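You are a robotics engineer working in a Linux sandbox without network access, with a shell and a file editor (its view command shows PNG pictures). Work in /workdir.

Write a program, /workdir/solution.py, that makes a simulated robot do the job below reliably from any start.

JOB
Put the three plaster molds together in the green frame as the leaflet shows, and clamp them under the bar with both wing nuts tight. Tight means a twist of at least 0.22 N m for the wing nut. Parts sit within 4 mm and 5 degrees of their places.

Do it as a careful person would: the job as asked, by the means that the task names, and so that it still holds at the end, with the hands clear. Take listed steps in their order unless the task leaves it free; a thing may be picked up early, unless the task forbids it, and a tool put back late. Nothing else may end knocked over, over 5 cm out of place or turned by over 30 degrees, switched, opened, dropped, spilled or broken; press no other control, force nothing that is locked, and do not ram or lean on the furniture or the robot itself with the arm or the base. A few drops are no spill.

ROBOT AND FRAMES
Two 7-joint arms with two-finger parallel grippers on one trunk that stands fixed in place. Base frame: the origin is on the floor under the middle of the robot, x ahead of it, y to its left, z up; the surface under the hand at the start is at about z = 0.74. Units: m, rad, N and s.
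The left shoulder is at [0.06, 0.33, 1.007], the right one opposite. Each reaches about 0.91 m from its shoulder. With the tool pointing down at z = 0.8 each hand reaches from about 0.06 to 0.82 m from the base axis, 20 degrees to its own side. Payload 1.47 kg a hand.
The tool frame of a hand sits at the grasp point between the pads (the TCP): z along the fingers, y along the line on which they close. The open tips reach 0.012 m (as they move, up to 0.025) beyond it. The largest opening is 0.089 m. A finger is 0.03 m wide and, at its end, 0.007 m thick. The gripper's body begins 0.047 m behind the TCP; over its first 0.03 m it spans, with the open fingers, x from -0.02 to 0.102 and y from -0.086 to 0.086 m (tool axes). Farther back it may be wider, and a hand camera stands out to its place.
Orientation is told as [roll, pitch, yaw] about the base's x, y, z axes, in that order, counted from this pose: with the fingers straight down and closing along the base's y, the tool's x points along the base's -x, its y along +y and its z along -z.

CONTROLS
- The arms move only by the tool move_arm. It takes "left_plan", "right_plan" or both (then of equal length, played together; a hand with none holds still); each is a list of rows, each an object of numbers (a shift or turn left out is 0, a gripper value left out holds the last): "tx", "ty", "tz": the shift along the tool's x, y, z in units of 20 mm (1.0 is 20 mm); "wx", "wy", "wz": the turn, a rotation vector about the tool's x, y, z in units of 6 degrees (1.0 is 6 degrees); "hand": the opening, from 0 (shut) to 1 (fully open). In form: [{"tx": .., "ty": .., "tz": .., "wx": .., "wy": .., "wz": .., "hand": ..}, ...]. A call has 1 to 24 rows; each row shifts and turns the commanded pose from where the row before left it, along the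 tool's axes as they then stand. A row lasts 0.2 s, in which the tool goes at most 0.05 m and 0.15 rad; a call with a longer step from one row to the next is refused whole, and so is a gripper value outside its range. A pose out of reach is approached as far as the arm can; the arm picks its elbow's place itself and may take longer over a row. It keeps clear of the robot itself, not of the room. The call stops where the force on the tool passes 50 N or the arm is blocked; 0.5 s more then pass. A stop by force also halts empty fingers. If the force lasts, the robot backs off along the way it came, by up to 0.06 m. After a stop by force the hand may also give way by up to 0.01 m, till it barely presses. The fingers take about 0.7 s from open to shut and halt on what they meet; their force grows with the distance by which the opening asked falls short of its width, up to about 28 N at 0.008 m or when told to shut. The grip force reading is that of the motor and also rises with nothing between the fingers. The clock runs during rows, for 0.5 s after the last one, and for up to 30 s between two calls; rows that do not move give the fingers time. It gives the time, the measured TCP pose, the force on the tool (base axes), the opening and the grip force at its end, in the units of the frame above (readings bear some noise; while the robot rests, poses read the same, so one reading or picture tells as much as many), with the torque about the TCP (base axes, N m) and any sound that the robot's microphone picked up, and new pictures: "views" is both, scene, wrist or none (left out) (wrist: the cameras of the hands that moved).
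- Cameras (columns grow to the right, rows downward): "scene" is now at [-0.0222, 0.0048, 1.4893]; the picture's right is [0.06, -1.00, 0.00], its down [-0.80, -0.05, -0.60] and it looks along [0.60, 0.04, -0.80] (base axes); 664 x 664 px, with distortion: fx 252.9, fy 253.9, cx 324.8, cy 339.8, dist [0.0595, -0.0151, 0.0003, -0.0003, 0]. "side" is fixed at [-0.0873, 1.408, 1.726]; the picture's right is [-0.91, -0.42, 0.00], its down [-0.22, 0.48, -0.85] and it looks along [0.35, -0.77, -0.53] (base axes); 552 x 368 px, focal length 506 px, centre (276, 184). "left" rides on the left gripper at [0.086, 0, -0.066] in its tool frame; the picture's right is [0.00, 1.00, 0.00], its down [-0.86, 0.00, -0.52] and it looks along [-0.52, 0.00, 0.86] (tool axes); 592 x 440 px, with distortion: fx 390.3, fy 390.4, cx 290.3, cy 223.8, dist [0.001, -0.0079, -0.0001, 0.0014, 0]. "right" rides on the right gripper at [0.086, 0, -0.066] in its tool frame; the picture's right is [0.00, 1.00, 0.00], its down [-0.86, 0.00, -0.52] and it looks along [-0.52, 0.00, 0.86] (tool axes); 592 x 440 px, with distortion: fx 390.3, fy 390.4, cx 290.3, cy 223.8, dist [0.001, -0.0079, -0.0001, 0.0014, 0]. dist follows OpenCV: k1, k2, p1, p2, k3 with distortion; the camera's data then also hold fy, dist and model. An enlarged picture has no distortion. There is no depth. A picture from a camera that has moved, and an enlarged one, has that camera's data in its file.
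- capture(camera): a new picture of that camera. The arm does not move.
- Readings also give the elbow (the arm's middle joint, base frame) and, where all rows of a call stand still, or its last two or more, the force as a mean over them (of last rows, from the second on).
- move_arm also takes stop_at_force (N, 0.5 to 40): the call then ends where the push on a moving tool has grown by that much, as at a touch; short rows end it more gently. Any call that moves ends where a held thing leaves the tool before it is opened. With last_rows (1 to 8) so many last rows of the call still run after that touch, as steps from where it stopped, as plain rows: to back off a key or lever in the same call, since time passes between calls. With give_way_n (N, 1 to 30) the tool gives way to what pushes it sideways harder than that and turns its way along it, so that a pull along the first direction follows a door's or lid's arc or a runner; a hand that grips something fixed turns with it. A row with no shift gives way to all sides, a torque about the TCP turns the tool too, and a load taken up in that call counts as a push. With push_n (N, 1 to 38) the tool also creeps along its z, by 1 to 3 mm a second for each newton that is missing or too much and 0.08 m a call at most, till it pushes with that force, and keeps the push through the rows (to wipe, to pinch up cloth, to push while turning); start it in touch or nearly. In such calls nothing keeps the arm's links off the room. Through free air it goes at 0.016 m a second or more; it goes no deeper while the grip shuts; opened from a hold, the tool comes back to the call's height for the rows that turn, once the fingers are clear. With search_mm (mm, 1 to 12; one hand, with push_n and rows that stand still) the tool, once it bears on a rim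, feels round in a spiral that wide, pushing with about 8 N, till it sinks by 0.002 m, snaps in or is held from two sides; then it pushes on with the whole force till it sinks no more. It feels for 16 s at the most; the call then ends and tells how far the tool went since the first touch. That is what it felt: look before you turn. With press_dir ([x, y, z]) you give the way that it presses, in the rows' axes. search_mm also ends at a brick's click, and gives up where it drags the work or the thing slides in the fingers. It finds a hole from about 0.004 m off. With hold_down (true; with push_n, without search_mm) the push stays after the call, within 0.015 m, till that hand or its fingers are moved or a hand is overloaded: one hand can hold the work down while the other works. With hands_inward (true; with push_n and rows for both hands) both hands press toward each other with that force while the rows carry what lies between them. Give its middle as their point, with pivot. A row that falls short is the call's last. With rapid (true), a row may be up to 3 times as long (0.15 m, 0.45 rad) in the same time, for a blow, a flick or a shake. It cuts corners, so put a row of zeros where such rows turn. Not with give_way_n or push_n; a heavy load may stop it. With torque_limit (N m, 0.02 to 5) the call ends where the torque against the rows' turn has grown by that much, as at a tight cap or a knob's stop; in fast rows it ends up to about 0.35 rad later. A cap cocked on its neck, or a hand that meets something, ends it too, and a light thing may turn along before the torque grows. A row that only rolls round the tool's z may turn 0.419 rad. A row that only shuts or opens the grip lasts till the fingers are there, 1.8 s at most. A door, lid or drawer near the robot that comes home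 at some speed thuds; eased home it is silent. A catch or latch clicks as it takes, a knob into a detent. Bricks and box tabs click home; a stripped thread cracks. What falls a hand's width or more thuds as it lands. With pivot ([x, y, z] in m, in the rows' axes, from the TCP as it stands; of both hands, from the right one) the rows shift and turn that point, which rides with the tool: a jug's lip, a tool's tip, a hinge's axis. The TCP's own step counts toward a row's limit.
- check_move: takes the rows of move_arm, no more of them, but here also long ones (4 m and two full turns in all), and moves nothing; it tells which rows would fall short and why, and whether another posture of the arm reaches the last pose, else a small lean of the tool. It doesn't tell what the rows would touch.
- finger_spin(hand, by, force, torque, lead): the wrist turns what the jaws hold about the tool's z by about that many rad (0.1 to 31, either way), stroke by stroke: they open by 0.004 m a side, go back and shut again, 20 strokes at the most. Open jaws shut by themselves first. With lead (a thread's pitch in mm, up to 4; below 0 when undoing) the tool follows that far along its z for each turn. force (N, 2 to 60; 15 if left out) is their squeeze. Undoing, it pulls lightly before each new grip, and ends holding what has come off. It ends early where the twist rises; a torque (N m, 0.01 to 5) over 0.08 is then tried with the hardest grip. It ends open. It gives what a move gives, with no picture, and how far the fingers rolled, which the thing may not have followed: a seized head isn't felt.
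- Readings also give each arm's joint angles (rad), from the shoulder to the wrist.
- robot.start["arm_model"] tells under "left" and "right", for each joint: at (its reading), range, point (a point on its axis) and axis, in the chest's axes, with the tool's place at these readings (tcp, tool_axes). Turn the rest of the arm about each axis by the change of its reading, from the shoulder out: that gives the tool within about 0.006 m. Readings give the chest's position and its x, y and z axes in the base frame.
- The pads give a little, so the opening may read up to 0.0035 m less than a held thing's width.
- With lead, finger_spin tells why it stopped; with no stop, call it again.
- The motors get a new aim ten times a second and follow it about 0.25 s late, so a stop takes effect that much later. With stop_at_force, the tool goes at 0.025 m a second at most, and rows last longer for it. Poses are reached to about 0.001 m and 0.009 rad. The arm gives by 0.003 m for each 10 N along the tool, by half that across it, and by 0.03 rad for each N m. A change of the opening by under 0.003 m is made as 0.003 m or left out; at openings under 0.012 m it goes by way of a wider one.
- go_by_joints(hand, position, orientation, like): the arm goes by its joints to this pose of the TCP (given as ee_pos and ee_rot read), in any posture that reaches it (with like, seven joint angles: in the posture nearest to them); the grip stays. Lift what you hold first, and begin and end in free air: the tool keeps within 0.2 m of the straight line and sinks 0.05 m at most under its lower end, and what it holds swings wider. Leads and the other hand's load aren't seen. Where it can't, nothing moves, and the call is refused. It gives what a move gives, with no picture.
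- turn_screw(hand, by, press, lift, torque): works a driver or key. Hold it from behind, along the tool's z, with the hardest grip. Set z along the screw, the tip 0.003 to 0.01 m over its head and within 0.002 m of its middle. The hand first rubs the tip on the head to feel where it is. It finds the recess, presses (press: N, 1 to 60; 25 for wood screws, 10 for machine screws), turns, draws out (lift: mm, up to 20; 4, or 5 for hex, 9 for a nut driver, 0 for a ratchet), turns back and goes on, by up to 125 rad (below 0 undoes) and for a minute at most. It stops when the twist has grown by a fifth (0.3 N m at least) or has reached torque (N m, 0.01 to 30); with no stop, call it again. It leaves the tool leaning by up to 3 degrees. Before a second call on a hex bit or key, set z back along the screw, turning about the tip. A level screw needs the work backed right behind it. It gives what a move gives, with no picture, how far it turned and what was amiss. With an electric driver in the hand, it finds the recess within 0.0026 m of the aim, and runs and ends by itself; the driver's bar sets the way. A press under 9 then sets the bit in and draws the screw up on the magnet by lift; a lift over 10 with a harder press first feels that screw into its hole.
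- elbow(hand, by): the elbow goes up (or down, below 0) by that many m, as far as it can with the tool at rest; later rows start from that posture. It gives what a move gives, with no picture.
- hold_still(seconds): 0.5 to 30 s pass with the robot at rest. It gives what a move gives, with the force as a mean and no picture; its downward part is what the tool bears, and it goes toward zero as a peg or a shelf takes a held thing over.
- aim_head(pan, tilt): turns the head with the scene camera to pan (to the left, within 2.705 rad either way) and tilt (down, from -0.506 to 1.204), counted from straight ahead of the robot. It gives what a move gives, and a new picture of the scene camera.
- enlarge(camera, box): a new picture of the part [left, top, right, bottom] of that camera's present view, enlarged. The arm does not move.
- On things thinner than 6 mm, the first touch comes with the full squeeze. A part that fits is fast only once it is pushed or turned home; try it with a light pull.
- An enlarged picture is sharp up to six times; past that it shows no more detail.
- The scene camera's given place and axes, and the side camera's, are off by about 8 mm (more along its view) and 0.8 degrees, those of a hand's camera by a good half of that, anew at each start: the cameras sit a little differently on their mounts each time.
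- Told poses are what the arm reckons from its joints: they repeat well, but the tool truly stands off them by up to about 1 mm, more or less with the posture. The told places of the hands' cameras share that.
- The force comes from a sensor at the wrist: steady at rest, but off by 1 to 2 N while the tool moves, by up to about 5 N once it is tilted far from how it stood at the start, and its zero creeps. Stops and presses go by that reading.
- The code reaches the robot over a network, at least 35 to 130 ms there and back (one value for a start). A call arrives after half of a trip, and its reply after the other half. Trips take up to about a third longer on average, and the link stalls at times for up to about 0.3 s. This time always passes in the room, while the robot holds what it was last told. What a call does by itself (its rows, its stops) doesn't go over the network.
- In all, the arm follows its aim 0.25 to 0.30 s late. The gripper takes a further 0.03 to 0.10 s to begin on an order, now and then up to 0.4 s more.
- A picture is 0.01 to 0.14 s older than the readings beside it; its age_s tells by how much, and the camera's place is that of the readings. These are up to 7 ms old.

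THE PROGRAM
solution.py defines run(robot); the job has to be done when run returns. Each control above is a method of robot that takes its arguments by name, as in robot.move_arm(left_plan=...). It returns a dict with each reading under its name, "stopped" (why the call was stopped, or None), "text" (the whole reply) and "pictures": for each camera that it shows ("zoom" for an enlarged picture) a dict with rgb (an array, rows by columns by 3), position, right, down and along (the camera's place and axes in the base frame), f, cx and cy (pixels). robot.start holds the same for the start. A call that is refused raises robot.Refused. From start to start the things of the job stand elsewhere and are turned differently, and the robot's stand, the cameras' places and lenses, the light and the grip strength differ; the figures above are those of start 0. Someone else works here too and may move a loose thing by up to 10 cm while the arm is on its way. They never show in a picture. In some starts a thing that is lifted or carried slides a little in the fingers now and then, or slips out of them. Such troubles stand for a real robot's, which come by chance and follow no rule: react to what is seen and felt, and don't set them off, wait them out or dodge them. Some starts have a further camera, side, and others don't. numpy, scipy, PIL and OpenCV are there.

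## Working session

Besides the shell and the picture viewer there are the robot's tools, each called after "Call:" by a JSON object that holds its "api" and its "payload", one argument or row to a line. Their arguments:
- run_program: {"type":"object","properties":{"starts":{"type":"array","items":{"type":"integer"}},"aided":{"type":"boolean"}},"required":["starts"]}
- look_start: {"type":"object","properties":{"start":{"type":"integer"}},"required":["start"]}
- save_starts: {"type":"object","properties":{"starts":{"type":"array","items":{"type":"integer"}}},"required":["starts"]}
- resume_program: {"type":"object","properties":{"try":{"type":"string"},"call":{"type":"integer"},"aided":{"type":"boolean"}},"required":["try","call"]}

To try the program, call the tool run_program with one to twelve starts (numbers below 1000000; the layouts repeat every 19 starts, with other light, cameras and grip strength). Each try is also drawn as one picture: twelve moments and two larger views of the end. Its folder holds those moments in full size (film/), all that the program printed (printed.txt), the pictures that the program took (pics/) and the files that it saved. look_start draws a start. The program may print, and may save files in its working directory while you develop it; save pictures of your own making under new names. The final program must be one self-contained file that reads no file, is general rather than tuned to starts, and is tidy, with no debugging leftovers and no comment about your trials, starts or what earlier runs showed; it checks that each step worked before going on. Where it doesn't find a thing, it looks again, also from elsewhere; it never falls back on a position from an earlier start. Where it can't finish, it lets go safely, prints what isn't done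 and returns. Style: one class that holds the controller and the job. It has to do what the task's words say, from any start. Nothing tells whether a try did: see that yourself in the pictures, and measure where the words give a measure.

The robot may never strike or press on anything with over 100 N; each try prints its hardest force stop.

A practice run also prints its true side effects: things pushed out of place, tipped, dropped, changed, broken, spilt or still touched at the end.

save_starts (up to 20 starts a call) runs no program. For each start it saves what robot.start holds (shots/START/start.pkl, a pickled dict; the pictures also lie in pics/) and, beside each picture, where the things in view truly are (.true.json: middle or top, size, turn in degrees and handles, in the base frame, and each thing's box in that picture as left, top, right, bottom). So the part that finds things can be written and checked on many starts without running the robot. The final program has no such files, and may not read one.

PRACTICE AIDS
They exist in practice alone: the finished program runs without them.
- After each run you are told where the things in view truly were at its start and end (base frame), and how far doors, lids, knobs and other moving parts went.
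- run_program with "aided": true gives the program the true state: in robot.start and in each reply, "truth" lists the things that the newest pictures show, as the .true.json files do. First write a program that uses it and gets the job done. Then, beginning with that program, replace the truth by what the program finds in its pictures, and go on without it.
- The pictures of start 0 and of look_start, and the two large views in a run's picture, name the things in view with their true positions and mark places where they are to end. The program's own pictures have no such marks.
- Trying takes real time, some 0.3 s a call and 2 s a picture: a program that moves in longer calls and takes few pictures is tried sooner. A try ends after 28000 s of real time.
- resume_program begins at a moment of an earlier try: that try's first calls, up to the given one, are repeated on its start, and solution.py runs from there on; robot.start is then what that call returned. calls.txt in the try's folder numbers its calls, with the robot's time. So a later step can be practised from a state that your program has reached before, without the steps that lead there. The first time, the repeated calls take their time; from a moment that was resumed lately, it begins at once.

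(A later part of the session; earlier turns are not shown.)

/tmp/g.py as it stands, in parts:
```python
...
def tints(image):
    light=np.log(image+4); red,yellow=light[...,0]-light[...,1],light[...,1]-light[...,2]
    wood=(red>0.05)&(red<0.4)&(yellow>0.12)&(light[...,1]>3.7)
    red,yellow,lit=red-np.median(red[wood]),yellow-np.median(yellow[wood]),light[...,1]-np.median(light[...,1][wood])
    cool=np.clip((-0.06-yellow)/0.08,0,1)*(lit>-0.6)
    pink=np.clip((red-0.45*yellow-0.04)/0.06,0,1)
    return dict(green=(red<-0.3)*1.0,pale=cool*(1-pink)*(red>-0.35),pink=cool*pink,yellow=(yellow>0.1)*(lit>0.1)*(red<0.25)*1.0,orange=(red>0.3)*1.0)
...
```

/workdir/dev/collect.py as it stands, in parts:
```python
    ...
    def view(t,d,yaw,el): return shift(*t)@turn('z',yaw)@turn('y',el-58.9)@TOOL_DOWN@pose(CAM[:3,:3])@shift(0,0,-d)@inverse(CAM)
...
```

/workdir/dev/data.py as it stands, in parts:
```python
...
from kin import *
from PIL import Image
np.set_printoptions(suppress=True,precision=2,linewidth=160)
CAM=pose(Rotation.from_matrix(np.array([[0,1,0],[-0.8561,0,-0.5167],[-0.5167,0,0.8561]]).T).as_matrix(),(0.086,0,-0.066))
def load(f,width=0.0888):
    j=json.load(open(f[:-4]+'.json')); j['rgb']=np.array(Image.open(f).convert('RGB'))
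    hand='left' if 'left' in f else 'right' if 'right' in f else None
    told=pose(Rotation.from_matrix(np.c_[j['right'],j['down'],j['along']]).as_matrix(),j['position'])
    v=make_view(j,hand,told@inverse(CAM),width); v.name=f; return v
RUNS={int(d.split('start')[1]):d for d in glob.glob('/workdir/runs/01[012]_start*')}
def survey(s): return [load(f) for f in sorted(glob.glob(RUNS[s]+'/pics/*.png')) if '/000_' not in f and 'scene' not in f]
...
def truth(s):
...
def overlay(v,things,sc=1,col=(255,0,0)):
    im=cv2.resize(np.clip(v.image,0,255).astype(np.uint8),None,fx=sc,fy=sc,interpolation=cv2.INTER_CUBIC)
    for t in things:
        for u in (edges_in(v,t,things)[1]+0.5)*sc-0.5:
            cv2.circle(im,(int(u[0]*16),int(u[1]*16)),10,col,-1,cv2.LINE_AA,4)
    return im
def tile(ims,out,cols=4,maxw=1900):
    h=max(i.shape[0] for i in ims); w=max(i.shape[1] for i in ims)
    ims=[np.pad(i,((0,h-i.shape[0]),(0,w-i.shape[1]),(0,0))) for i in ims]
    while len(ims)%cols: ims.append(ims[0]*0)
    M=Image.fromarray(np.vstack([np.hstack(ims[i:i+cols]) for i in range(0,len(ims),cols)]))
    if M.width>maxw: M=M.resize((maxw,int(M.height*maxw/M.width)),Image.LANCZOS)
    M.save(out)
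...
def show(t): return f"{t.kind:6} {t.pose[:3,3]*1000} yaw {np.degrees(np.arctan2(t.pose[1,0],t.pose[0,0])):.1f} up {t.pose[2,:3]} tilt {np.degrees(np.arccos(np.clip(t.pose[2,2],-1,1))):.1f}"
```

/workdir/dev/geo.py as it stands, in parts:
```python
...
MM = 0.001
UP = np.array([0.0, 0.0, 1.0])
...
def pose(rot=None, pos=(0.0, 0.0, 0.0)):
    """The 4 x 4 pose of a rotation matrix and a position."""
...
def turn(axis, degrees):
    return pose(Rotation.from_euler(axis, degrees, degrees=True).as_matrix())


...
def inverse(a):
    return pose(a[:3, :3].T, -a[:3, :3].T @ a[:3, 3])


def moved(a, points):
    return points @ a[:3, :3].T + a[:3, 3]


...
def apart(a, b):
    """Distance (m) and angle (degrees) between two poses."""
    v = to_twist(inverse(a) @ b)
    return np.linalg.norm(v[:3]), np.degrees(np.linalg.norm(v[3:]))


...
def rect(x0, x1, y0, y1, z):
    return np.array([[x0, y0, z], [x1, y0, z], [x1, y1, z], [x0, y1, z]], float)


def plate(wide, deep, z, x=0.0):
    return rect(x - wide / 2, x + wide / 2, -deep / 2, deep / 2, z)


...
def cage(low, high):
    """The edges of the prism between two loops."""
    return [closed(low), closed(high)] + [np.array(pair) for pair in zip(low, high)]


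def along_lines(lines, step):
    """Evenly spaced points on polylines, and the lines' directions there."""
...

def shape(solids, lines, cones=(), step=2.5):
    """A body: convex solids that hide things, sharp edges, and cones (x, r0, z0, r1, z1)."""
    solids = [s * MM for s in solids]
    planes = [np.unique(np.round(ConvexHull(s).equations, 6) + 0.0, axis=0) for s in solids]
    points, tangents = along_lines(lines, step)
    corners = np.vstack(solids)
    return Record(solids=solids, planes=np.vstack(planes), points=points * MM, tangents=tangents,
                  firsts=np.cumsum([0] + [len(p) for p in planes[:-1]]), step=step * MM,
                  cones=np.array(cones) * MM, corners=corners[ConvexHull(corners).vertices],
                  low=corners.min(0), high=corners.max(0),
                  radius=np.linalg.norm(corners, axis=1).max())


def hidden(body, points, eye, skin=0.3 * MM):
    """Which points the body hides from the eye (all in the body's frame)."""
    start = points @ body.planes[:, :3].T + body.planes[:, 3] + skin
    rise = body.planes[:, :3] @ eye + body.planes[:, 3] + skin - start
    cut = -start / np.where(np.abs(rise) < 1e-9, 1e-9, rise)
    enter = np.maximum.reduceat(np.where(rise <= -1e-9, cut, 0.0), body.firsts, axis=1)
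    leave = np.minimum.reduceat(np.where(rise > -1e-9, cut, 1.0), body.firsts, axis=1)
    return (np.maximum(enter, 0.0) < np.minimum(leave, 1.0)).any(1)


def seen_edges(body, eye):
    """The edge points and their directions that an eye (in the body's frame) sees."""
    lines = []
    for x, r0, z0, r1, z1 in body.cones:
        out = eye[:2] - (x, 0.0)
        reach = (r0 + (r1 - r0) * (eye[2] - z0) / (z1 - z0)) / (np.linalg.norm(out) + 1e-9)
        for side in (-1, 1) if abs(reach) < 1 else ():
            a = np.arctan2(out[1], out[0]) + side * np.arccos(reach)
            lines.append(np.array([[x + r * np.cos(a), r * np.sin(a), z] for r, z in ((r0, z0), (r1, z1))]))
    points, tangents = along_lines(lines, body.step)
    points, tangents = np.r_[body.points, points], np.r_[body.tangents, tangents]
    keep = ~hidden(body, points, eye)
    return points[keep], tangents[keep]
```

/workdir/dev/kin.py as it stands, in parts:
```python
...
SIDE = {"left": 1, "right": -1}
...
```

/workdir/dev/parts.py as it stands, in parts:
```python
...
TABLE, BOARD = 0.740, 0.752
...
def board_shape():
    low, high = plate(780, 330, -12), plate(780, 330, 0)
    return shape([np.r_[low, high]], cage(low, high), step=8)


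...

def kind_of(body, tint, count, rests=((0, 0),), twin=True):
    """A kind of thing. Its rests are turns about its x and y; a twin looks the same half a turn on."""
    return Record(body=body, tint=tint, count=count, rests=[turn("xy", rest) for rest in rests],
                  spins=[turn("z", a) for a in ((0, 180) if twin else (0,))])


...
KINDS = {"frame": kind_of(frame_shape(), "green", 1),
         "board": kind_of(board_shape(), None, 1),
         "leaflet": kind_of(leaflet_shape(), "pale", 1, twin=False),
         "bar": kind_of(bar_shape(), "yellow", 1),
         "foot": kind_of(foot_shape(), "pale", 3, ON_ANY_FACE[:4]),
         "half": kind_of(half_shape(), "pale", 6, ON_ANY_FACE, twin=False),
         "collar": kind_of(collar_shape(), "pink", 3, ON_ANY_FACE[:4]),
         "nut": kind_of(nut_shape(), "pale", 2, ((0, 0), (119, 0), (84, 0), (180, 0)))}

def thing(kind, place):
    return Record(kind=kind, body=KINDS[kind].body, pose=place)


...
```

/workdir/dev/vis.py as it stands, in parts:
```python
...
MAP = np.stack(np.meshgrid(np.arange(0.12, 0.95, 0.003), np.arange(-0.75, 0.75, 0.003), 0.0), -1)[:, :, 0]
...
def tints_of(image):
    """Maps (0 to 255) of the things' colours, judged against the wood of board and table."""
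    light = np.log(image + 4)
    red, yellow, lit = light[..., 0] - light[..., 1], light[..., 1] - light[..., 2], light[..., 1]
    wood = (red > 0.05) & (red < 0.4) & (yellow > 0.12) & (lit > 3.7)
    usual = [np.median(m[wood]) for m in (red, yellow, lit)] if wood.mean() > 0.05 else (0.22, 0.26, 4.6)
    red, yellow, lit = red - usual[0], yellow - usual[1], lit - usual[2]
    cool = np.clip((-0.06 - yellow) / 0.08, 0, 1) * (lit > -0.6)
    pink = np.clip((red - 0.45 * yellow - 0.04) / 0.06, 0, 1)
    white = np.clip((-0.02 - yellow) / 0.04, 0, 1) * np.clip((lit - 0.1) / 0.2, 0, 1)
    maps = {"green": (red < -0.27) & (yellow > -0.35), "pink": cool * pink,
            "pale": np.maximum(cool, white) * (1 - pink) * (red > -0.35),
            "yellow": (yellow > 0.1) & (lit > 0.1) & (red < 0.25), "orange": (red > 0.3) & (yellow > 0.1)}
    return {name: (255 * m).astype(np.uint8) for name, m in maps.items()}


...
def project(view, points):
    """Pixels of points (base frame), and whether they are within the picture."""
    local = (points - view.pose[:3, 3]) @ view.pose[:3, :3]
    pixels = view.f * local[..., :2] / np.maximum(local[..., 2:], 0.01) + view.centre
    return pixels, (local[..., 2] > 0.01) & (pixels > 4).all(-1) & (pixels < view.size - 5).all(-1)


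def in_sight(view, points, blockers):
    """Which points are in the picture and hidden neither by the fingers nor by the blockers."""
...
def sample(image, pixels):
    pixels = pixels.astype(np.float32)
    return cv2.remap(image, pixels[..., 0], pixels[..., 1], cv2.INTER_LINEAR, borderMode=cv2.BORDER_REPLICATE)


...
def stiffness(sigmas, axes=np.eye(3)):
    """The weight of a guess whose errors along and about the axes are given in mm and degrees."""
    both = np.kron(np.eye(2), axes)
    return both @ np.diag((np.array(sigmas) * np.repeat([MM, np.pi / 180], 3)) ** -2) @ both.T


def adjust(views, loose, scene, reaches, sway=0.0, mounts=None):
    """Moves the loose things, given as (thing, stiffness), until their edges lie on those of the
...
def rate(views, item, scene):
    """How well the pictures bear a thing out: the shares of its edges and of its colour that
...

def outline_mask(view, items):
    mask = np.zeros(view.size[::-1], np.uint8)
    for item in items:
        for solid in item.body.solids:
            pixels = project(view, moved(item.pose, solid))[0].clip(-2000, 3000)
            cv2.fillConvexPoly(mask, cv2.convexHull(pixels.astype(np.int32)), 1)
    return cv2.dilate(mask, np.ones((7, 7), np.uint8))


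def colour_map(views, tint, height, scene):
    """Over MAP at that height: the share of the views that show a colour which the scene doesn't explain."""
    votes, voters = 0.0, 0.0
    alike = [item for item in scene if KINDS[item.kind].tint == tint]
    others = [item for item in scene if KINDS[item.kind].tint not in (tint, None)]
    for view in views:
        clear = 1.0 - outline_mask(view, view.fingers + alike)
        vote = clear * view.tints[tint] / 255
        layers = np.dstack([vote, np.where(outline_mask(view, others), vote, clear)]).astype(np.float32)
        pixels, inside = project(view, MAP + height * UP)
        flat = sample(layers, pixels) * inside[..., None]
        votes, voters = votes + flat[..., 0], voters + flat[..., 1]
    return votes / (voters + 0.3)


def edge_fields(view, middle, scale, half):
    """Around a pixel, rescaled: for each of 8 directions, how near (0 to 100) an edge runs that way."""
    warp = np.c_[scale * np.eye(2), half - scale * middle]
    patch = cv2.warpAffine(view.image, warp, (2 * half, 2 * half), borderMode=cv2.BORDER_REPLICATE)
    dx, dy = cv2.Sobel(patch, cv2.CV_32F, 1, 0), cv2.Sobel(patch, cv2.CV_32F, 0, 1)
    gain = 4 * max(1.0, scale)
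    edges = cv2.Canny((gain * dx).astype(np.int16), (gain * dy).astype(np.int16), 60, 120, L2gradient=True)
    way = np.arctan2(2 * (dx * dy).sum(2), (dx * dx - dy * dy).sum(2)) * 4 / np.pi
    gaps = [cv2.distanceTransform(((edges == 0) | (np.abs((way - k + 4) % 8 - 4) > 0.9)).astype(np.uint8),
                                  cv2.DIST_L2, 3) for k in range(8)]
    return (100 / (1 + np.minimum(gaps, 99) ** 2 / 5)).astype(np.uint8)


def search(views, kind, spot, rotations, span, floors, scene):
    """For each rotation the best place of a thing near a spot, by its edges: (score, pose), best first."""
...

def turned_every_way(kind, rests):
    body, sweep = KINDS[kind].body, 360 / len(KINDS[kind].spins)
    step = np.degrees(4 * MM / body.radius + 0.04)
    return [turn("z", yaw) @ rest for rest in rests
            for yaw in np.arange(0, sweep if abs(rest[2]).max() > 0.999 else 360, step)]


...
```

```bash
cd /workdir/dev; python - <<'EOF'
t=open('vis.py').read()
a=t.index('def turned_every_way')
t=t[:a]+'''def attitudes(kind, stage):
    """The rotations to try: first upright, then on the other faces, then leaning on something."""
    known = KINDS[kind]
    leans = [turn("z", -a) @ turn("x", 16) @ turn("z", a) for a in range(0, 360 // len(known.spins), 45)]
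    rests = (known.rests[:known.usual], known.rests[known.usual:],
             [lean @ rest for lean in leans for rest in known.rests[:known.usual]],
             [turn("xy", (a, b)) for a in range(0, 360, 30) for b in (-60, -30, 0, 30, 60)])[stage]
    step = np.degrees(4 * MM / known.body.radius + 0.04) * (1 + (stage > 2))
    return [turn("z", yaw) @ rest for rest in rests
            for yaw in np.arange(0, 360 / len(known.spins) if abs(rest[2, 2]) > 0.999 else 360, step)]


def alike(kind, a, b, distance, degrees):
    """Whether two poses of a thing look the same, within so much."""
    return any((np.array(apart(a @ spin, b)) < (distance, degrees)).all() for spin in KINDS[kind].spins)


def refined(views, kind, place, scene, stiff=stiffness([10, 10, 6, 8, 8, 8])):
    """A thing fitted to the pictures from a rough pose, with its rating."""
    item = thing(kind, place)
    adjust(views, [(item, stiff)], scene, (9, 7, 6, 4, 3, 3))
    item.rating = rate(views, item, scene)
    return item


def merit(item):
    return (item.rating.edges - 0.3) * item.rating.length


def right_way_round(views, item, scene):
    """A half turned end for end has nearly the same edges: the best of its four ways."""
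    flips = [turn(axis, 180) for axis in "xyz"] if item.kind == "half" else []
    return max([item] + [refined(views, "half", item.pose @ flip, scene) for flip in flips], key=merit)


def recognise(views, kinds, spot, scene, span=0.03, stages=3):
    """The thing near a spot that the pictures bear out best, or None if they don't show the spot."""
    views = [view for view in views if in_sight(view, spot[None], scene)[0]]
    views = sorted(views, key=lambda view: np.linalg.norm(project(view, spot)[0] - view.centre + (0, 40)))[:5]
    floors = np.arange(TABLE, BOARD + MM, 0.006) + max(0.0, spot[2] - 0.79)
    found = []
    for stage in range(stages if views else 0):
        for kind in kinds:
            starts = []
            for _, place in search(views[:3], kind, spot, attitudes(kind, stage), span, floors, scene):
                if len(starts) < 3 and not any(alike(kind, place, other, 1.0, 25) for other in starts):
                    starts.append(place)
            found += [refined(views, kind, place, scene) for place in starts]
        if max(found, key=merit).rating.edges > 0.68:
            break
    return right_way_round(views, max(found, key=merit), scene) if found else None


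def strongest(votes, blur, tried):
    """The place and strength of the strongest patch in a colour map, away from the spots tried."""
    votes = cv2.GaussianBlur(votes, (0, 0), blur / 0.003)
    for spot in tried:
        votes[np.linalg.norm(MAP[..., :2] - spot[:2], axis=2) < 0.035] = 0.0
    at = np.unravel_index(votes.argmax(), votes.shape)
    return MAP[at], votes[at]


def lacking(scene, kinds):
    return [kind for kind in kinds if sum(item.kind == kind for item in scene) < KINDS[kind].count]


def find_parts(views, scene, allowed):
    """Adds to the scene the lacking small parts that the pictures show on the allowed part of MAP."""
    groups = ((("collar",), 0.765, 0.013, 0.35), (("foot", "half"), 0.775, 0.013, 0.35),
              (("nut",), 0.76, 0.008, 0.15))
    for least in (0.62, 0.45):
        for kinds, height, blur, faint in groups:
            tried = []
            while lacking(scene, kinds) and len(tried) < 4:
                votes = colour_map(views, KINDS[kinds[0]].tint, height, scene) * allowed
                spot, strength = strongest(votes, blur, tried)
                if strength < faint:
                    break
                item = recognise(views, lacking(scene, kinds), spot + height * UP, scene)
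                if item and item.rating.edges > least and item.rating.colour > 0.35 and is_vacant(item, scene):
                    scene.append(item)
                else:
                    tried.append(spot)


def is_vacant(item, scene):
    """Whether no known thing lies where a new one is thought to be."""
    core = moved(item.pose, 0.6 * item.body.corners)
    return not any(inside(other.body, moved(inverse(other.pose), core)).mean() > 0.2 for other in scene)


def find_large(views, kind, spot, yaws, span, scene, floor=BOARD):
    """A large thing that stands upright near a spot, turned by one of the yaws."""
    views = [view for view in views if in_sight(view, spot[None], [])[0]]
    views.sort(key=lambda view: np.linalg.norm(project(view, spot)[0] - view.centre))
    rotations = [turn("z", yaw) for yaw in yaws]
    return thing(kind, search(views[:4], kind, spot, rotations, span, [floor], scene)[0][1])


def find_by_colour(views, kind, scene):
    """The frame or the bar, from the largest patch of its colour; None if there is none."""
    votes = colour_map(views, KINDS[kind].tint, 0.765, scene)
    spot, strength = strongest(votes, 0.03, [])
    if strength < 0.2:
        return None
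    patches = cv2.connectedComponents((cv2.GaussianBlur(votes, (0, 0), 3) > 0.35).astype(np.uint8))[1]
    near = (np.linalg.norm(MAP - spot, axis=2) < 0.03) & (patches > 0)
    cells = MAP[patches == np.bincount(patches[near], minlength=2).argmax()]
    axis = np.linalg.svd(cells - cells.mean(0), full_matrices=False)[2][0]
    yaw = np.degrees(np.arctan2(axis[1], axis[0])) % 180 - 180
    return find_large(views, kind, cells.mean(0) + 0.765 * UP, yaw + np.arange(-8, 9, 2), 0.06, scene)


FLAT = stiffness([20, 20, 1, 0.1, 0.1, 5])


def find_all(views, overview, mounts):
    """Calibrates the hands' cameras, and gives the things that their pictures show."""
    frame = find_by_colour(views, "frame", [])
    if frame is None:
        return []
    yaw = np.degrees(np.arctan2(frame.pose[1, 0], frame.pose[0, 0]))
    scene = [frame, find_large([overview], "leaflet", moved(frame.pose, np.array([0, 0.19, 0])),
                               yaw + np.arange(-30, 31, 2), 0.12, [], TABLE)]
    bar = find_by_colour(views, "bar", scene)
    scene += [bar] if bar else []
    adjust(views, [(item, FLAT) for item in scene if item.kind != "leaflet"], scene,
           (20, 16, 12, 10, 7, 5, 4), 0.4, mounts)
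    board = find_large(views, "board", frame.pose[:3, 3], yaw + np.arange(-12, 13, 1.5), 0.15, scene, TABLE)
    adjust(views, [(board, FLAT), (scene[1], FLAT)], scene, (16, 10, 7, 5, 4))
    scene.append(board)
    find_parts(views, scene, on_table(board))
    adjust(views, [(item, stiffness([5] * 6) if KINDS[item.kind].count > 1 else FLAT) for item in scene
                   if item.kind not in ("leaflet", "nut")], scene, (5, 4, 3), 0.4, mounts)
    return scene


def on_table(board):
    """The part of MAP that isn't beyond the table's front edge, which the board lies close to."""
    return moved(inverse(board.pose), MAP)[..., 1] > -0.205
'''
open('vis.py','w').write(t)
t=open('geo.py').read()
t=t.replace('''def seen_edges''','''def inside(body, points):
    depth = points @ body.planes[:, :3].T + body.planes[:, 3]
    return np.maximum.reduceat(depth, body.firsts, axis=1).min(1) < 0


def seen_edges''')
open('geo.py','w').write(t)
t=open('parts.py').read()
t=t.replace('''rests=((0, 0),), twin=True):
    """A kind of thing. Its rests are turns about its x and y; a twin looks the same half a turn on."""
    return Record(body=body, tint=tint, count=count, rests=[turn("xy", rest) for rest in rests],
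''','''rests=((0, 0),), usual=1, twin=True):
    """A kind of thing. Its rests are turns about its x and y, the usual ones first; a twin looks
    the same half a turn on."""
    return Record(body=body, tint=tint, count=count, rests=[turn("xy", rest) for rest in rests], usual=usual,
''').replace("(84, 0), (180, 0)))}","(84, 0), (180, 0)), 2)}")
open('parts.py','w').write(t)
EOF
cat > /tmp/j.py <<'EOF'
from data import *
for s in (list(map(int,sys.argv[1:])) or sorted(RUNS)):
    V=survey(s); T=truth(s); t0=time.time(); mounts={h:np.eye(4) for h in SIDE}
    ov=load(sorted(glob.glob(RUNS[s]+'/pics/0*_scene.png'))[-1])
    sc=find_all(V,ov,mounts); bad=[]; E=[]
    for k,c,yaw,tilt in T:
        c2=[t for t in sc if t.kind==k and np.linalg.norm(t.pose[:3,3]-c)<0.03]
        if not c2: bad.append(f'MISS {k} {c} t{tilt}'); continue
        t=c2[0]; d=np.linalg.norm(moved(t.pose,np.array([0,-0.001*(k=='half'),0]))-c)*1000; ti=np.degrees(np.arccos(min(1,t.pose[2,2]))); y=np.degrees(np.arctan2(t.pose[1,0],t.pose[0,0])); per=360 if k=='half' else 180; dy=(y-yaw+per/2)%per-per/2
        e=t.rating.edges if hasattr(t,'rating') else 1; E.append(d)
        if d>2.5 or abs(ti-tilt)>3 or (abs(dy)>3 and tilt<60) or e<0.6: bad.append(f'{k} d{d:.0f} t{ti:.0f}/{tilt} dy{dy:.0f} e{e:.2f}')
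    F=sc[0].pose; rel=lambda k:(lambda p:(p[:3,3]*1000).round().astype(int).tolist()+[round(np.degrees(np.arctan2(p[1,0],p[0,0])))])(inverse(F)@[t for t in sc if t.kind==k][0].pose)
    print(s,'%.0fs'%(time.time()-t0),len(sc),'med %.1f'%np.median(E),rel('board'),rel('leaflet'),bad,flush=True)
    pickle.dump((mounts,[v.pose for v in V],[(t.kind,t.pose) for t in sc]),open(f'/tmp/scene{s}.pkl','wb'))
EOF
./py /tmp/j.py 8 19 20 21 22 23 24 25 26 > /tmp/o1 2>&1 & ./py /tmp/j.py 28 29 30 31 32 33 34 35 36 37 > /tmp/o2 2>&1; wait; cat /tmp/o1 /tmp/o2
```

```text
Still running in the background as job /tmp/bash_jobs.1000/15ebc8fe9393 (pid 2418).
```

```bash
cat /tmp/o1 /tmp/o2; top -bn1 | head -12
```

```text
8 106s 14 med 1.7 [-1, 26, 0, 0] [27, 150, -8, 3] ['MISS foot [0.68 0.43 0.76] t17', 'half d3 t0/0 dy0 e0.74', 'half d3 t0/0 dy-1 e0.78', 'MISS half [ 0.34 -0.1   0.79] t0', 'foot d3 t12/13 dy-0 e0.81', 'MISS nut [0.33 0.1  0.76] t140', 'MISS nut [0.35 0.26 0.76] t119']
19 44s 9 med 1.8 [-41, 116, 3, -4] [35, 152, -14, 1] ['MISS foot [0.74 0.38 0.76] t11', 'half d3 t0/0 dy-0 e0.77', 'MISS half [ 0.75 -0.23  0.77] t0', 'MISS foot [0.49 0.28 0.76] t0', 'MISS foot [0.43 0.42 0.76] t0', 'MISS half [0.4  0.16 0.79] t0', 'MISS half [ 0.41 -0.18  0.79] t0', 'MISS collar [ 0.43 -0.35  0.76] t18', 'MISS nut [0.36 0.25 0.75] t0', 'MISS nut [ 0.42 -0.06  0.76] t0']
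20 43s 15 med 1.1 [-2, 26, 2, 3] [8, 173, -7, 12] ['MISS half [ 0.29 -0.22  0.79] t0', 'MISS nut [0.26 0.17 0.75] t0', 'MISS nut [ 0.32 -0.08  0.76] t119']
21 67s 13 med 1.5 [-26, 38, -1, -6] [-22, 187, -7, -16] ['MISS foot [0.59 0.36 0.76] t15', 'half d3 t0/0 dy0 e0.76', 'MISS foot [0.28 0.35 0.76] t0', 'MISS half [0.26 0.24 0.79] t0', 'MISS nut [ 0.24 -0.1   0.76] t141', 'MISS nut [0.28 0.   0.76] t119']
22 69s 15 med 1.7 [-37, 30, 2, -5] [-38, 151, -7, 2] ['foot d2 t3/13 dy-2 e0.52', 'half d3 t90/90 dy-57 e0.75', 'collar d3 t7/8 dy1 e0.90', 'collar d3 t1/0 dy1 e0.88', 'MISS foot [0.28 0.37 0.76] t0', 'collar d3 t8/9 dy0 e0.88', 'MISS nut [ 0.27 -0.02  0.76] t119', 'MISS nut [0.25 0.04 0.76] t119']
23 56s 14 med 1.1 [33, 23, -2, -5] [57, 141, -7, -1] ['MISS collar [ 0.4  -0.42  0.75] t0', 'MISS foot [0.27 0.39 0.76] t0', 'MISS nut [0.26 0.16 0.76] t119', 'MISS nut [ 0.26 -0.07  0.76] t119']
24 83s 15 med 0.8 [-11, 24, 2, 1] [2, 175, -7, 12] ['foot d1 t8/8 dy0 e0.59', 'MISS half [ 0.35 -0.2   0.79] t0', 'MISS nut [ 0.37 -0.06  0.76] t119', 'MISS nut [0.35 0.04 0.76] t119']
25 61s 9 med 0.7 [-27, 24, 6, 0] [-11, 190, -8, 5] ['MISS foot [0.62 0.4  0.76] t12', 'MISS half [ 0.66 -0.22  0.77] t0', 'MISS collar [ 0.58 -0.32  0.76] t0', 'MISS collar [ 0.45 -0.28  0.76] t0', 'MISS foot [0.3  0.43 0.76] t0', 'MISS half [0.3  0.33 0.79] t0', 'MISS collar [ 0.4  -0.38  0.76] t9', 'MISS nut [0.34 0.26 0.76] t119', 'MISS nut [ 0.32 -0.34  0.75] t69']
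28 34s 16 med 1.0 [5, 13, 0, -3] [-6, 175, -8, -6] ['MISS nut [0.32 0.2  0.76] t119', 'MISS nut [0.28 0.07 0.75] t84']
29 97s 14 med 1.5 [1, 24, 1, -1] [-91, 161, -10, -5] ['foot d7 t12/12 dy-2 e0.45', 'MISS foot [0.35 0.32 0.76] t0', 'MISS half [ 0.35 -0.26  0.79] t0', 'MISS nut [0.36 0.12 0.76] t119', 'MISS nut [ 0.34 -0.16  0.76] t141']
30 22s 16 med 1.3 [-1, 17, 3, 3] [-33, 163, -8, 9] ['MISS nut [0.25 0.07 0.76] t119', 'MISS nut [ 0.27 -0.09  0.76] t119']
31 67s 14 med 0.8 [-4, 19, 0, 5] [-33, 175, -7, 6] ['MISS half [ 0.25 -0.02  0.79] t0', 'MISS half [ 0.24 -0.38  0.79] t0', 'MISS nut [0.25 0.1  0.76] t119', 'MISS nut [ 0.28 -0.26  0.76] t119']
32 25s 16 med 1.4 [-4, 26, 3, 3] [-41, 178, -7, 11] ['MISS half [ 0.3  -0.3   0.79] t0', 'MISS nut [ 0.29 -0.02  0.76] t119', 'MISS nut [ 0.33 -0.11  0.76] t119']
33 80s 14 med 1.1 [-2, 33, 1, 4] [-37, 183, -8, 2] ['MISS foot [0.69 0.38 0.76] t11', 'MISS half [0.35 0.08 0.79] t0', 'MISS nut [0.34 0.19 0.76] t119', 'MISS nut [ 0.44 -0.17  0.76] t119']
34 54s 16 med 1.3 [18, 15, 4, -8] [-10, 162, -8, -5] ['MISS foot [0.26 0.45 0.76] t14', 'MISS half [0.29 0.34 0.79] t0']
35 55s 11 med 1.3 [28, 24, 7, 0] [6, 178, -6, -6] ['MISS foot [0.56 0.34 0.76] t0', 'MISS half [0.69 0.28 0.76] t90', 'MISS foot [0.45 0.34 0.76] t0', 'MISS half [0.36 0.24 0.79] t0', 'MISS half [ 0.3  -0.13  0.79] t0', 'MISS nut [0.33 0.15 0.76] t119', 'MISS nut [ 0.3  -0.    0.76] t119']
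36 18s 14 med 1.7 [3, 22, 2, -2] [68, 155, -8, 3] ['MISS half [0.29 0.23 0.79] t0', 'MISS half [ 0.28 -0.44  0.76] t90', 'MISS nut [0.32 0.11 0.76] t0', 'MISS nut [ 0.36 -0.23  0.76] t119']
37 86s 12 med 2.2 [0, 26, 1, 0] [14, 108, -6, 0] ['foot d5 t8/13 dy-1 e0.56', 'half d3 t0/0 dy0 e0.65', 'collar d3 t1/0 dy0 e0.69', 'MISS half [ 0.37 -0.19  0.79] t0', 'MISS foot [0.36 0.37 0.76] t0', 'MISS half [0.35 0.25 0.79] t0', 'MISS half [ 0.37 -0.11  0.79] t0', 'collar d3 t1/0 dy0 e0.54', 'MISS nut [0.36 0.13 0.76] t119', 'MISS nut [0.35 0.04 0.76] t123']
top - 06:10:03 up  1:10,  0 users,  load average: 2.23, 2.92, 1.80
Tasks: 83 total, 2 running, 81 sleep, 0 d-sleep, 0 stopped, 0 zombie
%Cpu(s): 54.8 us,  2.4 sy,  0.0 ni, 42.9 id,  0.0 wa,  0.0 hi,  0.0 si,  0.0 st 
MiB Mem :   3984.7 total,   3476.1 free,    505.4 used,    222.8 buff/cache     
MiB Swap:      0.0 total,      0.0 free,      0.0 used.   3479.4 avail Mem 

  PID USER      PR  NI    VIRT    RES    SHR S  %CPU  %MEM     TIME+ COMMAND
 2422 agent     20   0  643272 263812  52080 R 104.0   6.5   9:46.06 python3.13
    1 root      10 -10   65792  13344   9916 S   5.0   0.3   0:19.10 process_a+
    2 root      20   0       0      0      0 S   0.0   0.0   0:00.00 kthreadd
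    3 root      20   0       0      0      0 S   0.0   0.0   0:00.00 pool_work+
    4 root       0 -20       0      0      0 I   0.0   0.0   0:00.00 kworker/R+
```

```bash
cd /workdir/dev; python - <<'EOF'
t=open('vis.py').read()
t=t.replace('''board = find_large(views, "board",''','''board = find_large([overview], "board",''')
t=t.replace('''    patch = cv2.warpAffine(view.image, warp,''','''    image = cv2.GaussianBlur(view.image, (0, 0), 0.6 / scale) if scale < 0.6 else view.image
    patch = cv2.warpAffine(image, warp,''')
open('vis.py','w').write(t)
EOF
./py -m cProfile -s tottime /tmp/j.py 22 | head -30 | cut -c1-200
```

```text
22 52s 15 med 1.7 [-1, -71, 8, -3] [-38, 151, -7, 2] ['half d3 t90/90 dy-57 e0.75', 'collar d3 t7/8 dy1 e0.90', 'MISS foot [0.41 0.33 0.76] t0', 'collar d3 t1/0 dy1 e0.88', 'MISS foot [0.28 0.37 0.76]
         11531411 function calls (11515180 primitive calls) in 52.795 seconds

   Ordered by: internal time

   ncalls  tottime  percall  cumtime  percall filename:lineno(function)
    67621    5.994    0.000   11.141    0.000 geo.py:110(hidden)
   748404    5.763    0.000    5.763    0.000 {method 'reduce' of 'numpy.ufunc' objects}
   135373    4.600    0.000    4.600    0.000 {method 'reduceat' of 'numpy.ufunc' objects}
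    95350    4.582    0.000    6.845    0.000 vis.py:53(project)
       64    3.362    0.053   24.546    0.384 vis.py:227(search)
     6839    3.221    0.000    6.018    0.001 vis.py:91(edge_offsets)
    23498    2.015    0.000    9.957    0.000 vis.py:60(in_sight)
    21757    1.850    0.000    1.850    0.000 {remap}
    95409    1.561    0.000    2.030    0.000 _index_tricks_impl.py:344(__getitem__)
       29    1.376    0.047    7.439    0.257 vis.py:198(colour_map)
      190    1.236    0.007    2.190    0.012 vis.py:213(edge_fields)
    23148    1.057    0.000   10.467    0.000 geo.py:125(seen_edges)
    23148    0.959    0.000   25.226    0.001 vis.py:74(edges_in)
   171631    0.865    0.000    0.865    0.000 geo.py:36(moved)
   140086    0.791    0.000    1.961    0.000 _linalg.py:2623(norm)
      201    0.674    0.003   17.256    0.086 vis.py:131(adjust)
   115324    0.569    0.000    0.569    0.000 {method 'astype' of 'numpy.ndarray' objects}
    27356    0.539    0.000    1.827    0.000 vis.py:97(<genexpr>)
    23168    0.533    0.000    2.101    0.000 geo.py:86(along_lines)
    94467    0.474    0.000    1.620    0.000 geo.py:54(unit)
    74854    0.455    0.000    1.037    0.000 geo.py:32(inverse)
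      348    0.422    0.001    0.430    0.001 _shape_base_impl.py:676(dstack)
   490778    0.387    0.000    0.394    0.000 {built-in method numpy.array}
   116188    0.371    0.000    0.509    0.000 _twodim_base_impl.py:176(eye)
```

```bash
cd /workdir/dev; cat > /tmp/k.py <<'EOF'
from data import *
ims=[]
for s in map(int,sys.argv[1:]):
    V=survey(s); m,P,th=pickle.load(open(f'/tmp/scene{s}.pkl','rb')); th=[thing(*t) for t in th]
    for v,p in zip(V,P): v.pose=p
    ov=load(sorted(glob.glob(RUNS[s]+'/pics/0*_scene.png'))[-1])
    ims+=[overlay(V[3],th),overlay(V[7],th),cv2.resize(overlay(ov,th,2)[380:820,360:952],(592,440))]
    vt=colour_map(V,'pale',0.775,th); ims.append(np.dstack([(vt.T[::-1,::-1]*255).astype(np.uint8)]*3))
tile(ims,'/tmp/m.png',4)
EOF
./py /tmp/k.py 22
```

```text
(no output)
```

View /tmp/m.png

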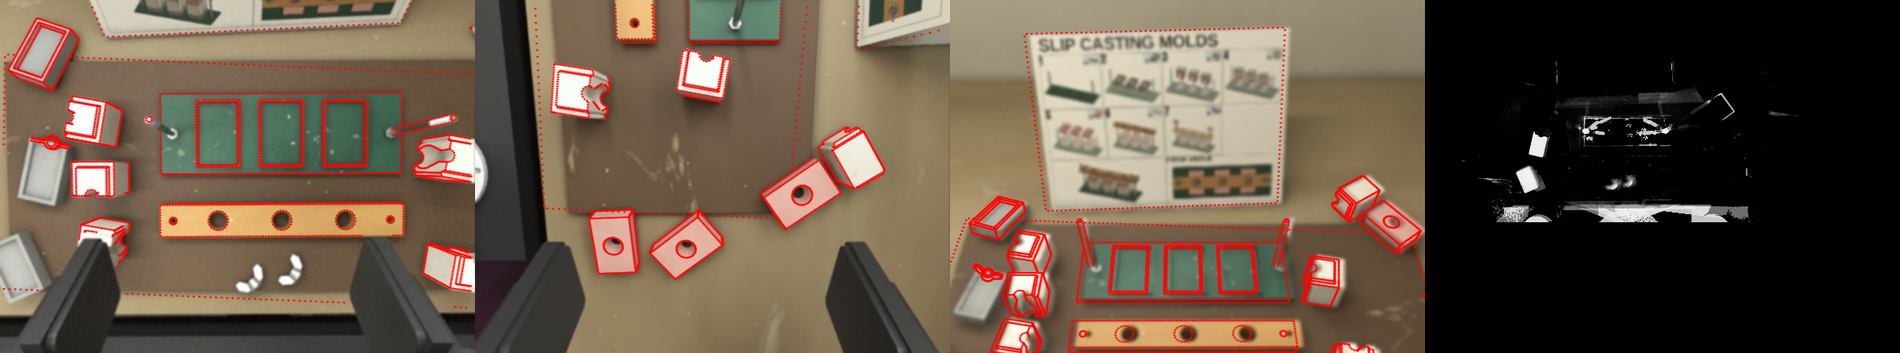

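```bash
cd /workdir/dev; python - <<'EOF'
t=open('vis.py').read()
t=t.replace('''    return thing(kind, search(views[:4], kind, spot, rotations, span, [floor], scene)[0][1])
''','''    for part in (1, 0.4, 0.2):
        place = search(views[:4], kind, spot, rotations, part * span, [floor], scene)[0][1]
        spot = place[:3, 3]
    return thing(kind, place)
''')
t=t.replace("adjust(views, [(board, FLAT), (scene[1], FLAT)], scene, (16, 10, 7, 5, 4))","adjust(views, [(item, stiffness([30, 30, 0.01, 0.001, 0.001, 5])) for item in (board, scene[1])], scene,\n           (24, 24, 16, 16, 10, 7, 5))")
t=t.replace(".mean() > 0.2 for other in scene)",".mean() > 0.2\n                   for other in scene if other.kind != \"board\")")
t=t.replace('''    return pixels, (local[..., 2] > 0.01) & (pixels > 4).all(-1) & (pixels < view.size - 5).all(-1)
''','''    within = (pixels > 4) & (pixels < view.size - 5)
    return pixels, (local[..., 2] > 0.01) & within[..., 0] & within[..., 1]
''')
open('vis.py','w').write(t)
t=open('geo.py').read()
a=t.index('def shape('); 
t=t[:a]+'''def shape(solids, lines, cones=(), step=2.5):
    """A body: convex solids that hide things, sharp edges, and cones (x, r0, z0, r1, z1)."""
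    solids = [s * MM for s in solids]
    faces = [np.unique(np.round(ConvexHull(s).equations, 6) + 0.0, axis=0) for s in solids]
    most = max(len(f) for f in faces)
    planes = np.stack([np.resize(f, (most, 4)) for f in faces], axis=1).astype(np.float32)
    points, tangents = along_lines(lines, step)
    corners = np.vstack(solids)
    return Record(solids=solids, planes=planes, points=points * MM, tangents=tangents, step=step * MM,
                  cones=np.array(cones) * MM, corners=corners[ConvexHull(corners).vertices],
                  low=corners.min(0), high=corners.max(0), radius=np.linalg.norm(corners, axis=1).max())


def heights(body, points):
    """How far points lie over the body's planes, by plane, solid and point."""
    return body.planes[..., :3] @ points.T.astype(np.float32) + body.planes[..., 3:]


def clearance(body, points):
    """About how far points are from the body; below 0 within it."""
    return heights(body, points).max(0).min(0)


def hidden(body, points, eye, skin=0.3 * MM):
    """Which points the body hides from the eye (all in the body's frame)."""
    start = heights(body, points) + skin
    rise = heights(body, eye[None]) + skin - start
    entering = rise < 0
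    cut = -start / (rise + 1e-12)
    enter, leave = (cut * entering).max(0).clip(0), np.where(entering, 1, cut).min(0).clip(None, 1)
    return (enter < leave).any(0)


'''+t[t.index('def seen_edges'):]
t=t.replace('''    points, tangents = along_lines(lines, body.step)
    points, tangents = np.r_[body.points, points], np.r_[body.tangents, tangents]
''','''    points, tangents = along_lines(lines, body.step)
    points, tangents = np.vstack([body.points, points]), np.vstack([body.tangents, tangents])
''')
open('geo.py','w').write(t)
t=open('vis.py').read()
t=t.replace("any(inside(other.body, moved(inverse(other.pose), core)).mean() > 0.2","any((clearance(other.body, moved(inverse(other.pose), core)) < 0).mean() > 0.2")
open('vis.py','w').write(t)
t=open('data.py').read()
t=t.replace("from PIL import Image","from PIL import Image\ncv2.setNumThreads(1)")
open('data.py','w').write(t)
EOF
timeout 550 ./py /tmp/j.py 8 19 20 21 22 23 24 25 26 > /tmp/o1 2>&1 & timeout 550 ./py /tmp/j.py 28 29 30 31 32 33 34 35 36 37 > /tmp/o2 2>&1; wait; cat /tmp/o1 /tmp/o2
```

```text
8 29s 16 med 1.7 [-1, -96, -1, 0] [28, 160, -11, 6] ['foot d3 t12/13 dy-0 e0.72', 'MISS nut [0.33 0.1  0.76] t140', 'MISS nut [0.35 0.26 0.76] t119']
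19 38s 16 med 1.8 [-4, -60, 1, 0] [23, 142, -11, 4] ['MISS nut [0.36 0.25 0.75] t0', 'MISS nut [ 0.42 -0.06  0.76] t0']
20 18s 17 med 1.1 [-1, -60, 0, 0] [16, 176, -10, 12] ['MISS nut [0.26 0.17 0.75] t0']
21 22s 18 med 1.5 [-1, -59, 0, 0] [-22, 189, -11, -16] ['nut d3 t130/141 dy6 e0.58']
22 22s 18 med 1.5 [-1, -60, 0, 0] [-38, 151, -10, 3] ['half d3 t90/90 dy-59 e0.75', 'collar d3 t7/8 dy1 e0.90', 'collar d3 t1/0 dy1 e0.88', 'collar d3 t8/9 dy0 e0.88']
23 18s 18 med 1.2 [-1, -59, 0, 0] [59, 145, -11, 1] []
24 23s 18 med 0.7 [-1, -60, 0, 0] [3, 176, -10, 13] []
25 21s 18 med 1.1 [-1, -97, -1, 0] [-8, 192, -11, 5] ['nut d3 t82/69 dy2 e0.55']
26 21s 16 med 1.7 [-1, -61, 1, 0] [-38, 136, -10, 0] ['MISS nut [ 0.33 -0.1   0.76] t119', 'MISS nut [ 0.34 -0.17  0.76] t119']
28 27s 18 med 1.2 [-1, -60, 0, 0] [-10, 174, -10, -6] ['nut d2 t81/84 dy-1 e0.54']
29 19s 16 med 1.4 [0, -60, 1, 0] [-96, 161, -9, -6] ['MISS nut [0.36 0.12 0.76] t119', 'MISS nut [ 0.34 -0.16  0.76] t141']
30 23s 17 med 1.5 [-1, -59, 0, 0] [-32, 162, -11, 7] ['MISS nut [ 0.27 -0.09  0.76] t119']
31 21s 18 med 0.8 [-1, -60, 0, 0] [-33, 182, -10, 8] []
32 15s 18 med 1.3 [-1, -60, 0, 0] [-21, 184, -10, 11] []
33 18s 17 med 1.0 [0, -60, 1, 0] [-36, 193, -10, 5] ['MISS nut [0.34 0.19 0.76] t119', 'MISS nut [ 0.44 -0.17  0.76] t119']
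34 19s 18 med 1.3 [-1, -60, 1, 0] [-9, 164, -10, -4] []
35 21s 18 med 1.7 [-1, -60, 1, 0] [5, 175, -10, -7] ['nut d3 t121/119 dy-0 e0.68']
36 15s 16 med 1.6 [0, -59, 0, 0] [80, 156, -10, 5] ['MISS nut [0.32 0.11 0.76] t0', 'MISS nut [ 0.36 -0.23  0.76] t119']
37 65s 18 med 1.8 [-1, -60, 1, 0] [4, 152, -10, 4] ['half d2 t0/0 dy1 e0.59', 'collar d3 t1/0 dy0 e0.69', 'collar d3 t1/0 dy0 e0.66']
```

```bash
cd /workdir/dev; cat > /tmp/k.py <<'EOF'
from data import *
ims=[]
for s in map(int,sys.argv[1:]):
    V=survey(s); m,P,th=pickle.load(open(f'/tmp/scene{s}.pkl','rb')); th=[thing(*t) for t in th]
    for v,p in zip(V,P): v.pose=p
    F=th[0].pose; X=moved(F,np.c_[np.linspace(-0.3,0.3,30),np.full(30,-0.262),np.full(30,-0.012)]); r=[]
    for v in V:
        X2=X[in_sight(v,X,th)]
        if len(X2)>8:
            d=np.arange(-0.02,0.02,0.001); pr=sample(v.image,project(v,X2[:,None]+d[:,None]*F[:3,1])[0]).mean((0,2)); r.append(-262+1000*d[np.diff(pr).argmax()])
    print(s,np.median(r),end='; ')
    if s in (19,26,29,30,33,36):
        vt=colour_map(V,'pale',0.76,[t for t in th if t.kind!='nut'])*on_table([t for t in th if t.kind=='board'][0]); ims.append(np.dstack([(vt.T[::-1,::-1]*255).astype(np.uint8)]*3))
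tile(ims,'/tmp/m.png',3)
EOF
./py /tmp/k.py 8 19 20 21 22 23 24 25 26 28 29 30 33 36
```

```text
8 -265.0; 19 -265.0; 20 -265.0; 21 -265.0; 22 -265.0; 23 -265.0; 24 -265.0; 25 -266.0; 26 -266.0; 28 -265.0; 29 -265.0; 30 -265.0; 33 -266.0; 36 -265.0; 
```

View /tmp/m.png

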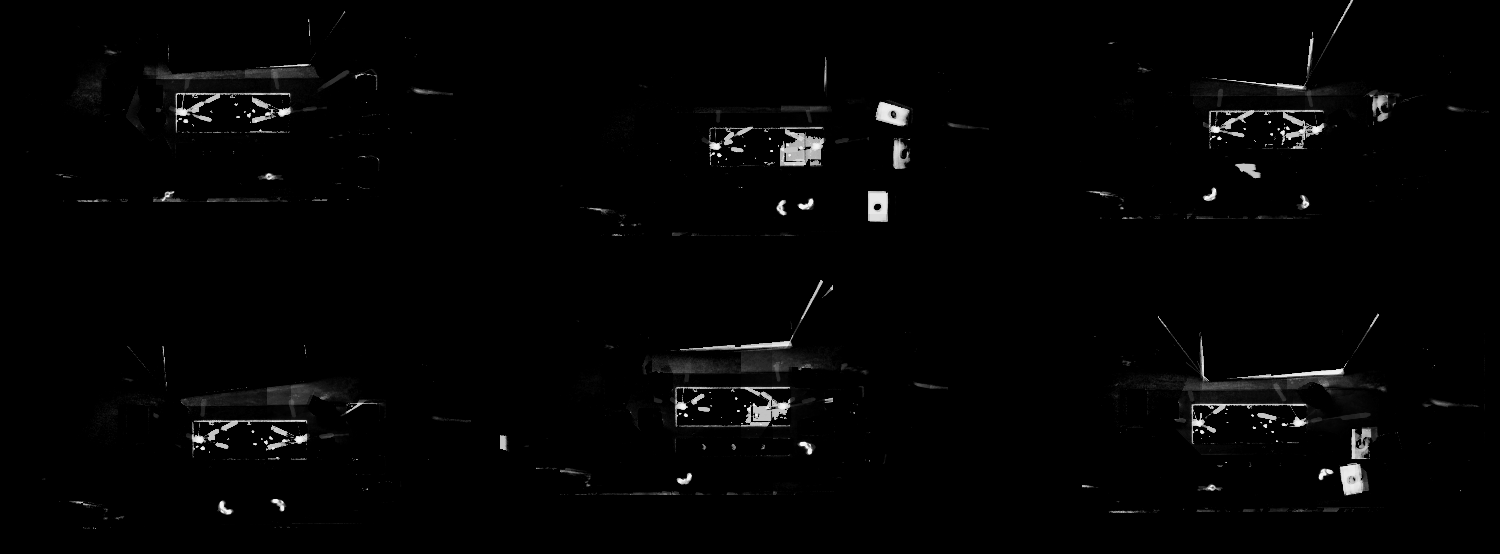

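```bash
cd /workdir/dev; python - <<'EOF'
t=open('vis.py').read()
a=t.index('def colour_map'); b=t.index('def edge_fields')
t=t[:a]+'''def colour_map(views, tint, height, scene):
    """Over MAP at that height: the share of the views that show a colour clear of the scene's things."""
    total = 0.0
    for view in views:
        clear = 1 - outline_mask(view, view.fingers + [item for item in scene if item.kind != "board"])
        layers = cv2.merge([clear * view.tints[tint], 255 * clear])
        pixels, inside = project(view, MAP + height * UP)
        total = total + sample(layers, pixels) * inside[..., None] / 255
    return total[..., 0] / (total[..., 1] + 0.3)


'''+t[b:]
a=t.index('def outline_mask'); b=t.index('def colour_map')
t=t[:a]+'''def outline_mask(view, items):
    mask = np.zeros(view.size[::-1], np.uint8)
    for item in items:
        for solid in item.body.solids:
            hull = cv2.convexHull(project(view, moved(item.pose, solid))[0].clip(-2000, 3000).astype(np.int32))
            cv2.fillConvexPoly(mask, hull, 1)
            cv2.polylines(mask, [hull], True, 1, 30 if item.body.radius > 0.3 else 6)
    return mask


'''+t[b:]
t=t.replace("(1 - pink) * (red > -0.35)","(1 - pink) * (red > -0.3)")
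t=t.replace('''    for least in (0.62, 0.45):
        for kinds, height, blur, faint in groups:
            tried = []
            while lacking(scene, kinds) and len(tried) < 4:
                votes = colour_map(views, KINDS[kinds[0]].tint, height, scene) * allowed
''','''    for least, on_others in ((0.62, False), (0.48, False), (0.55, True)):
        for kinds, height, blur, faint in groups:
            tried, tint = [], KINDS[kinds[0]].tint
            while lacking(scene, kinds) and len(tried) < 4:
                known = [item for item in scene if not on_others or KINDS[item.kind].tint == tint]
                votes = colour_map(views, tint, height, known) * allowed
''')
t=t.replace("[..., 1] > -0.205","[..., 1] > -0.2")
open('vis.py','w').write(t)
t=open('parts.py').read()
t=t.replace('''    low, high = plate(780, 330, -12), plate(780, 330, 0)
    return shape([np.r_[low, high]], cage(low, high), step=8)''','''    """The board, and the table's front edge before it."""
    low, high = plate(780, 330, -12), plate(780, 330, 0)
    return shape([np.r_[low, high]], cage(low, high) + [rect(-390, 390, -205, 0, -12)[:2]], step=8)''')
open('parts.py','w').write(t)
EOF
timeout 550 ./py /tmp/j.py 8 19 20 21 22 23 24 25 26 > /tmp/o1 2>&1 & timeout 550 ./py /tmp/j.py 28 29 30 31 32 33 34 35 36 37 > /tmp/o2 2>&1; wait; cat /tmp/o1 /tmp/o2
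```

```text
8 35s 18 med 1.7 [-1, -60, 0, 0] [28, 160, -11, 6] ['foot d3 t12/13 dy-0 e0.72', 'nut d2 t137/140 dy-10 e0.61']
19 48s 18 med 1.7 [-4, -60, 0, 0] [23, 139, -11, 3] []
20 15s 18 med 1.1 [-1, -60, 0, 0] [16, 176, -10, 12] []
21 31s 18 med 1.5 [-1, -60, 0, 0] [-22, 189, -11, -16] ['nut d3 t130/141 dy6 e0.58']
22 18s 18 med 1.5 [-1, -60, 0, 0] [-38, 151, -10, 3] ['half d3 t90/90 dy-58 e0.75', 'collar d3 t7/8 dy1 e0.90', 'collar d3 t1/0 dy1 e0.88', 'collar d3 t8/9 dy0 e0.88']
23 20s 18 med 1.2 [-1, -60, 0, 0] [59, 146, -11, 1] []
24 28s 18 med 0.7 [-1, -59, 0, 0] [3, 176, -10, 13] []
25 38s 18 med 0.8 [-1, -60, 0, 0] [-8, 192, -11, 5] ['nut d3 t82/69 dy2 e0.55']
26 24s 18 med 1.7 [-1, -61, 1, 0] [-38, 136, -10, 0] []
28 38s 18 med 1.2 [-1, -59, 0, 0] [-11, 172, -10, -7] ['nut d2 t80/84 dy-1 e0.53']
29 36s 18 med 1.5 [-1, -60, 0, 0] [-96, 161, -9, -6] ['nut d3 t137/141 dy-7 e0.53']
30 29s 18 med 1.4 [-1, -59, 0, 0] [-32, 162, -11, 7] []
31 16s 18 med 0.8 [-1, -60, 0, 0] [-34, 180, -10, 8] []
32 19s 18 med 1.3 [-1, -60, 0, 0] [-19, 184, -10, 11] []
33 30s 18 med 1.0 [0, -60, 1, 0] [-36, 191, -10, 5] ['MISS nut [0.34 0.19 0.76] t119']
34 19s 18 med 1.3 [-1, -93, 1, 0] [-9, 164, -10, -4] []
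35 28s 18 med 1.7 [-1, -60, 0, 0] [5, 177, -10, -8] ['nut d3 t121/119 dy-0 e0.68']
36 18s 18 med 1.7 [0, -60, 0, 0] [80, 157, -10, 5] []
37 48s 18 med 1.8 [-1, -60, 0, 0] [4, 152, -10, 4] ['half d2 t0/0 dy1 e0.59', 'collar d3 t1/0 dy0 e0.69', 'collar d3 t1/0 dy0 e0.66']
```

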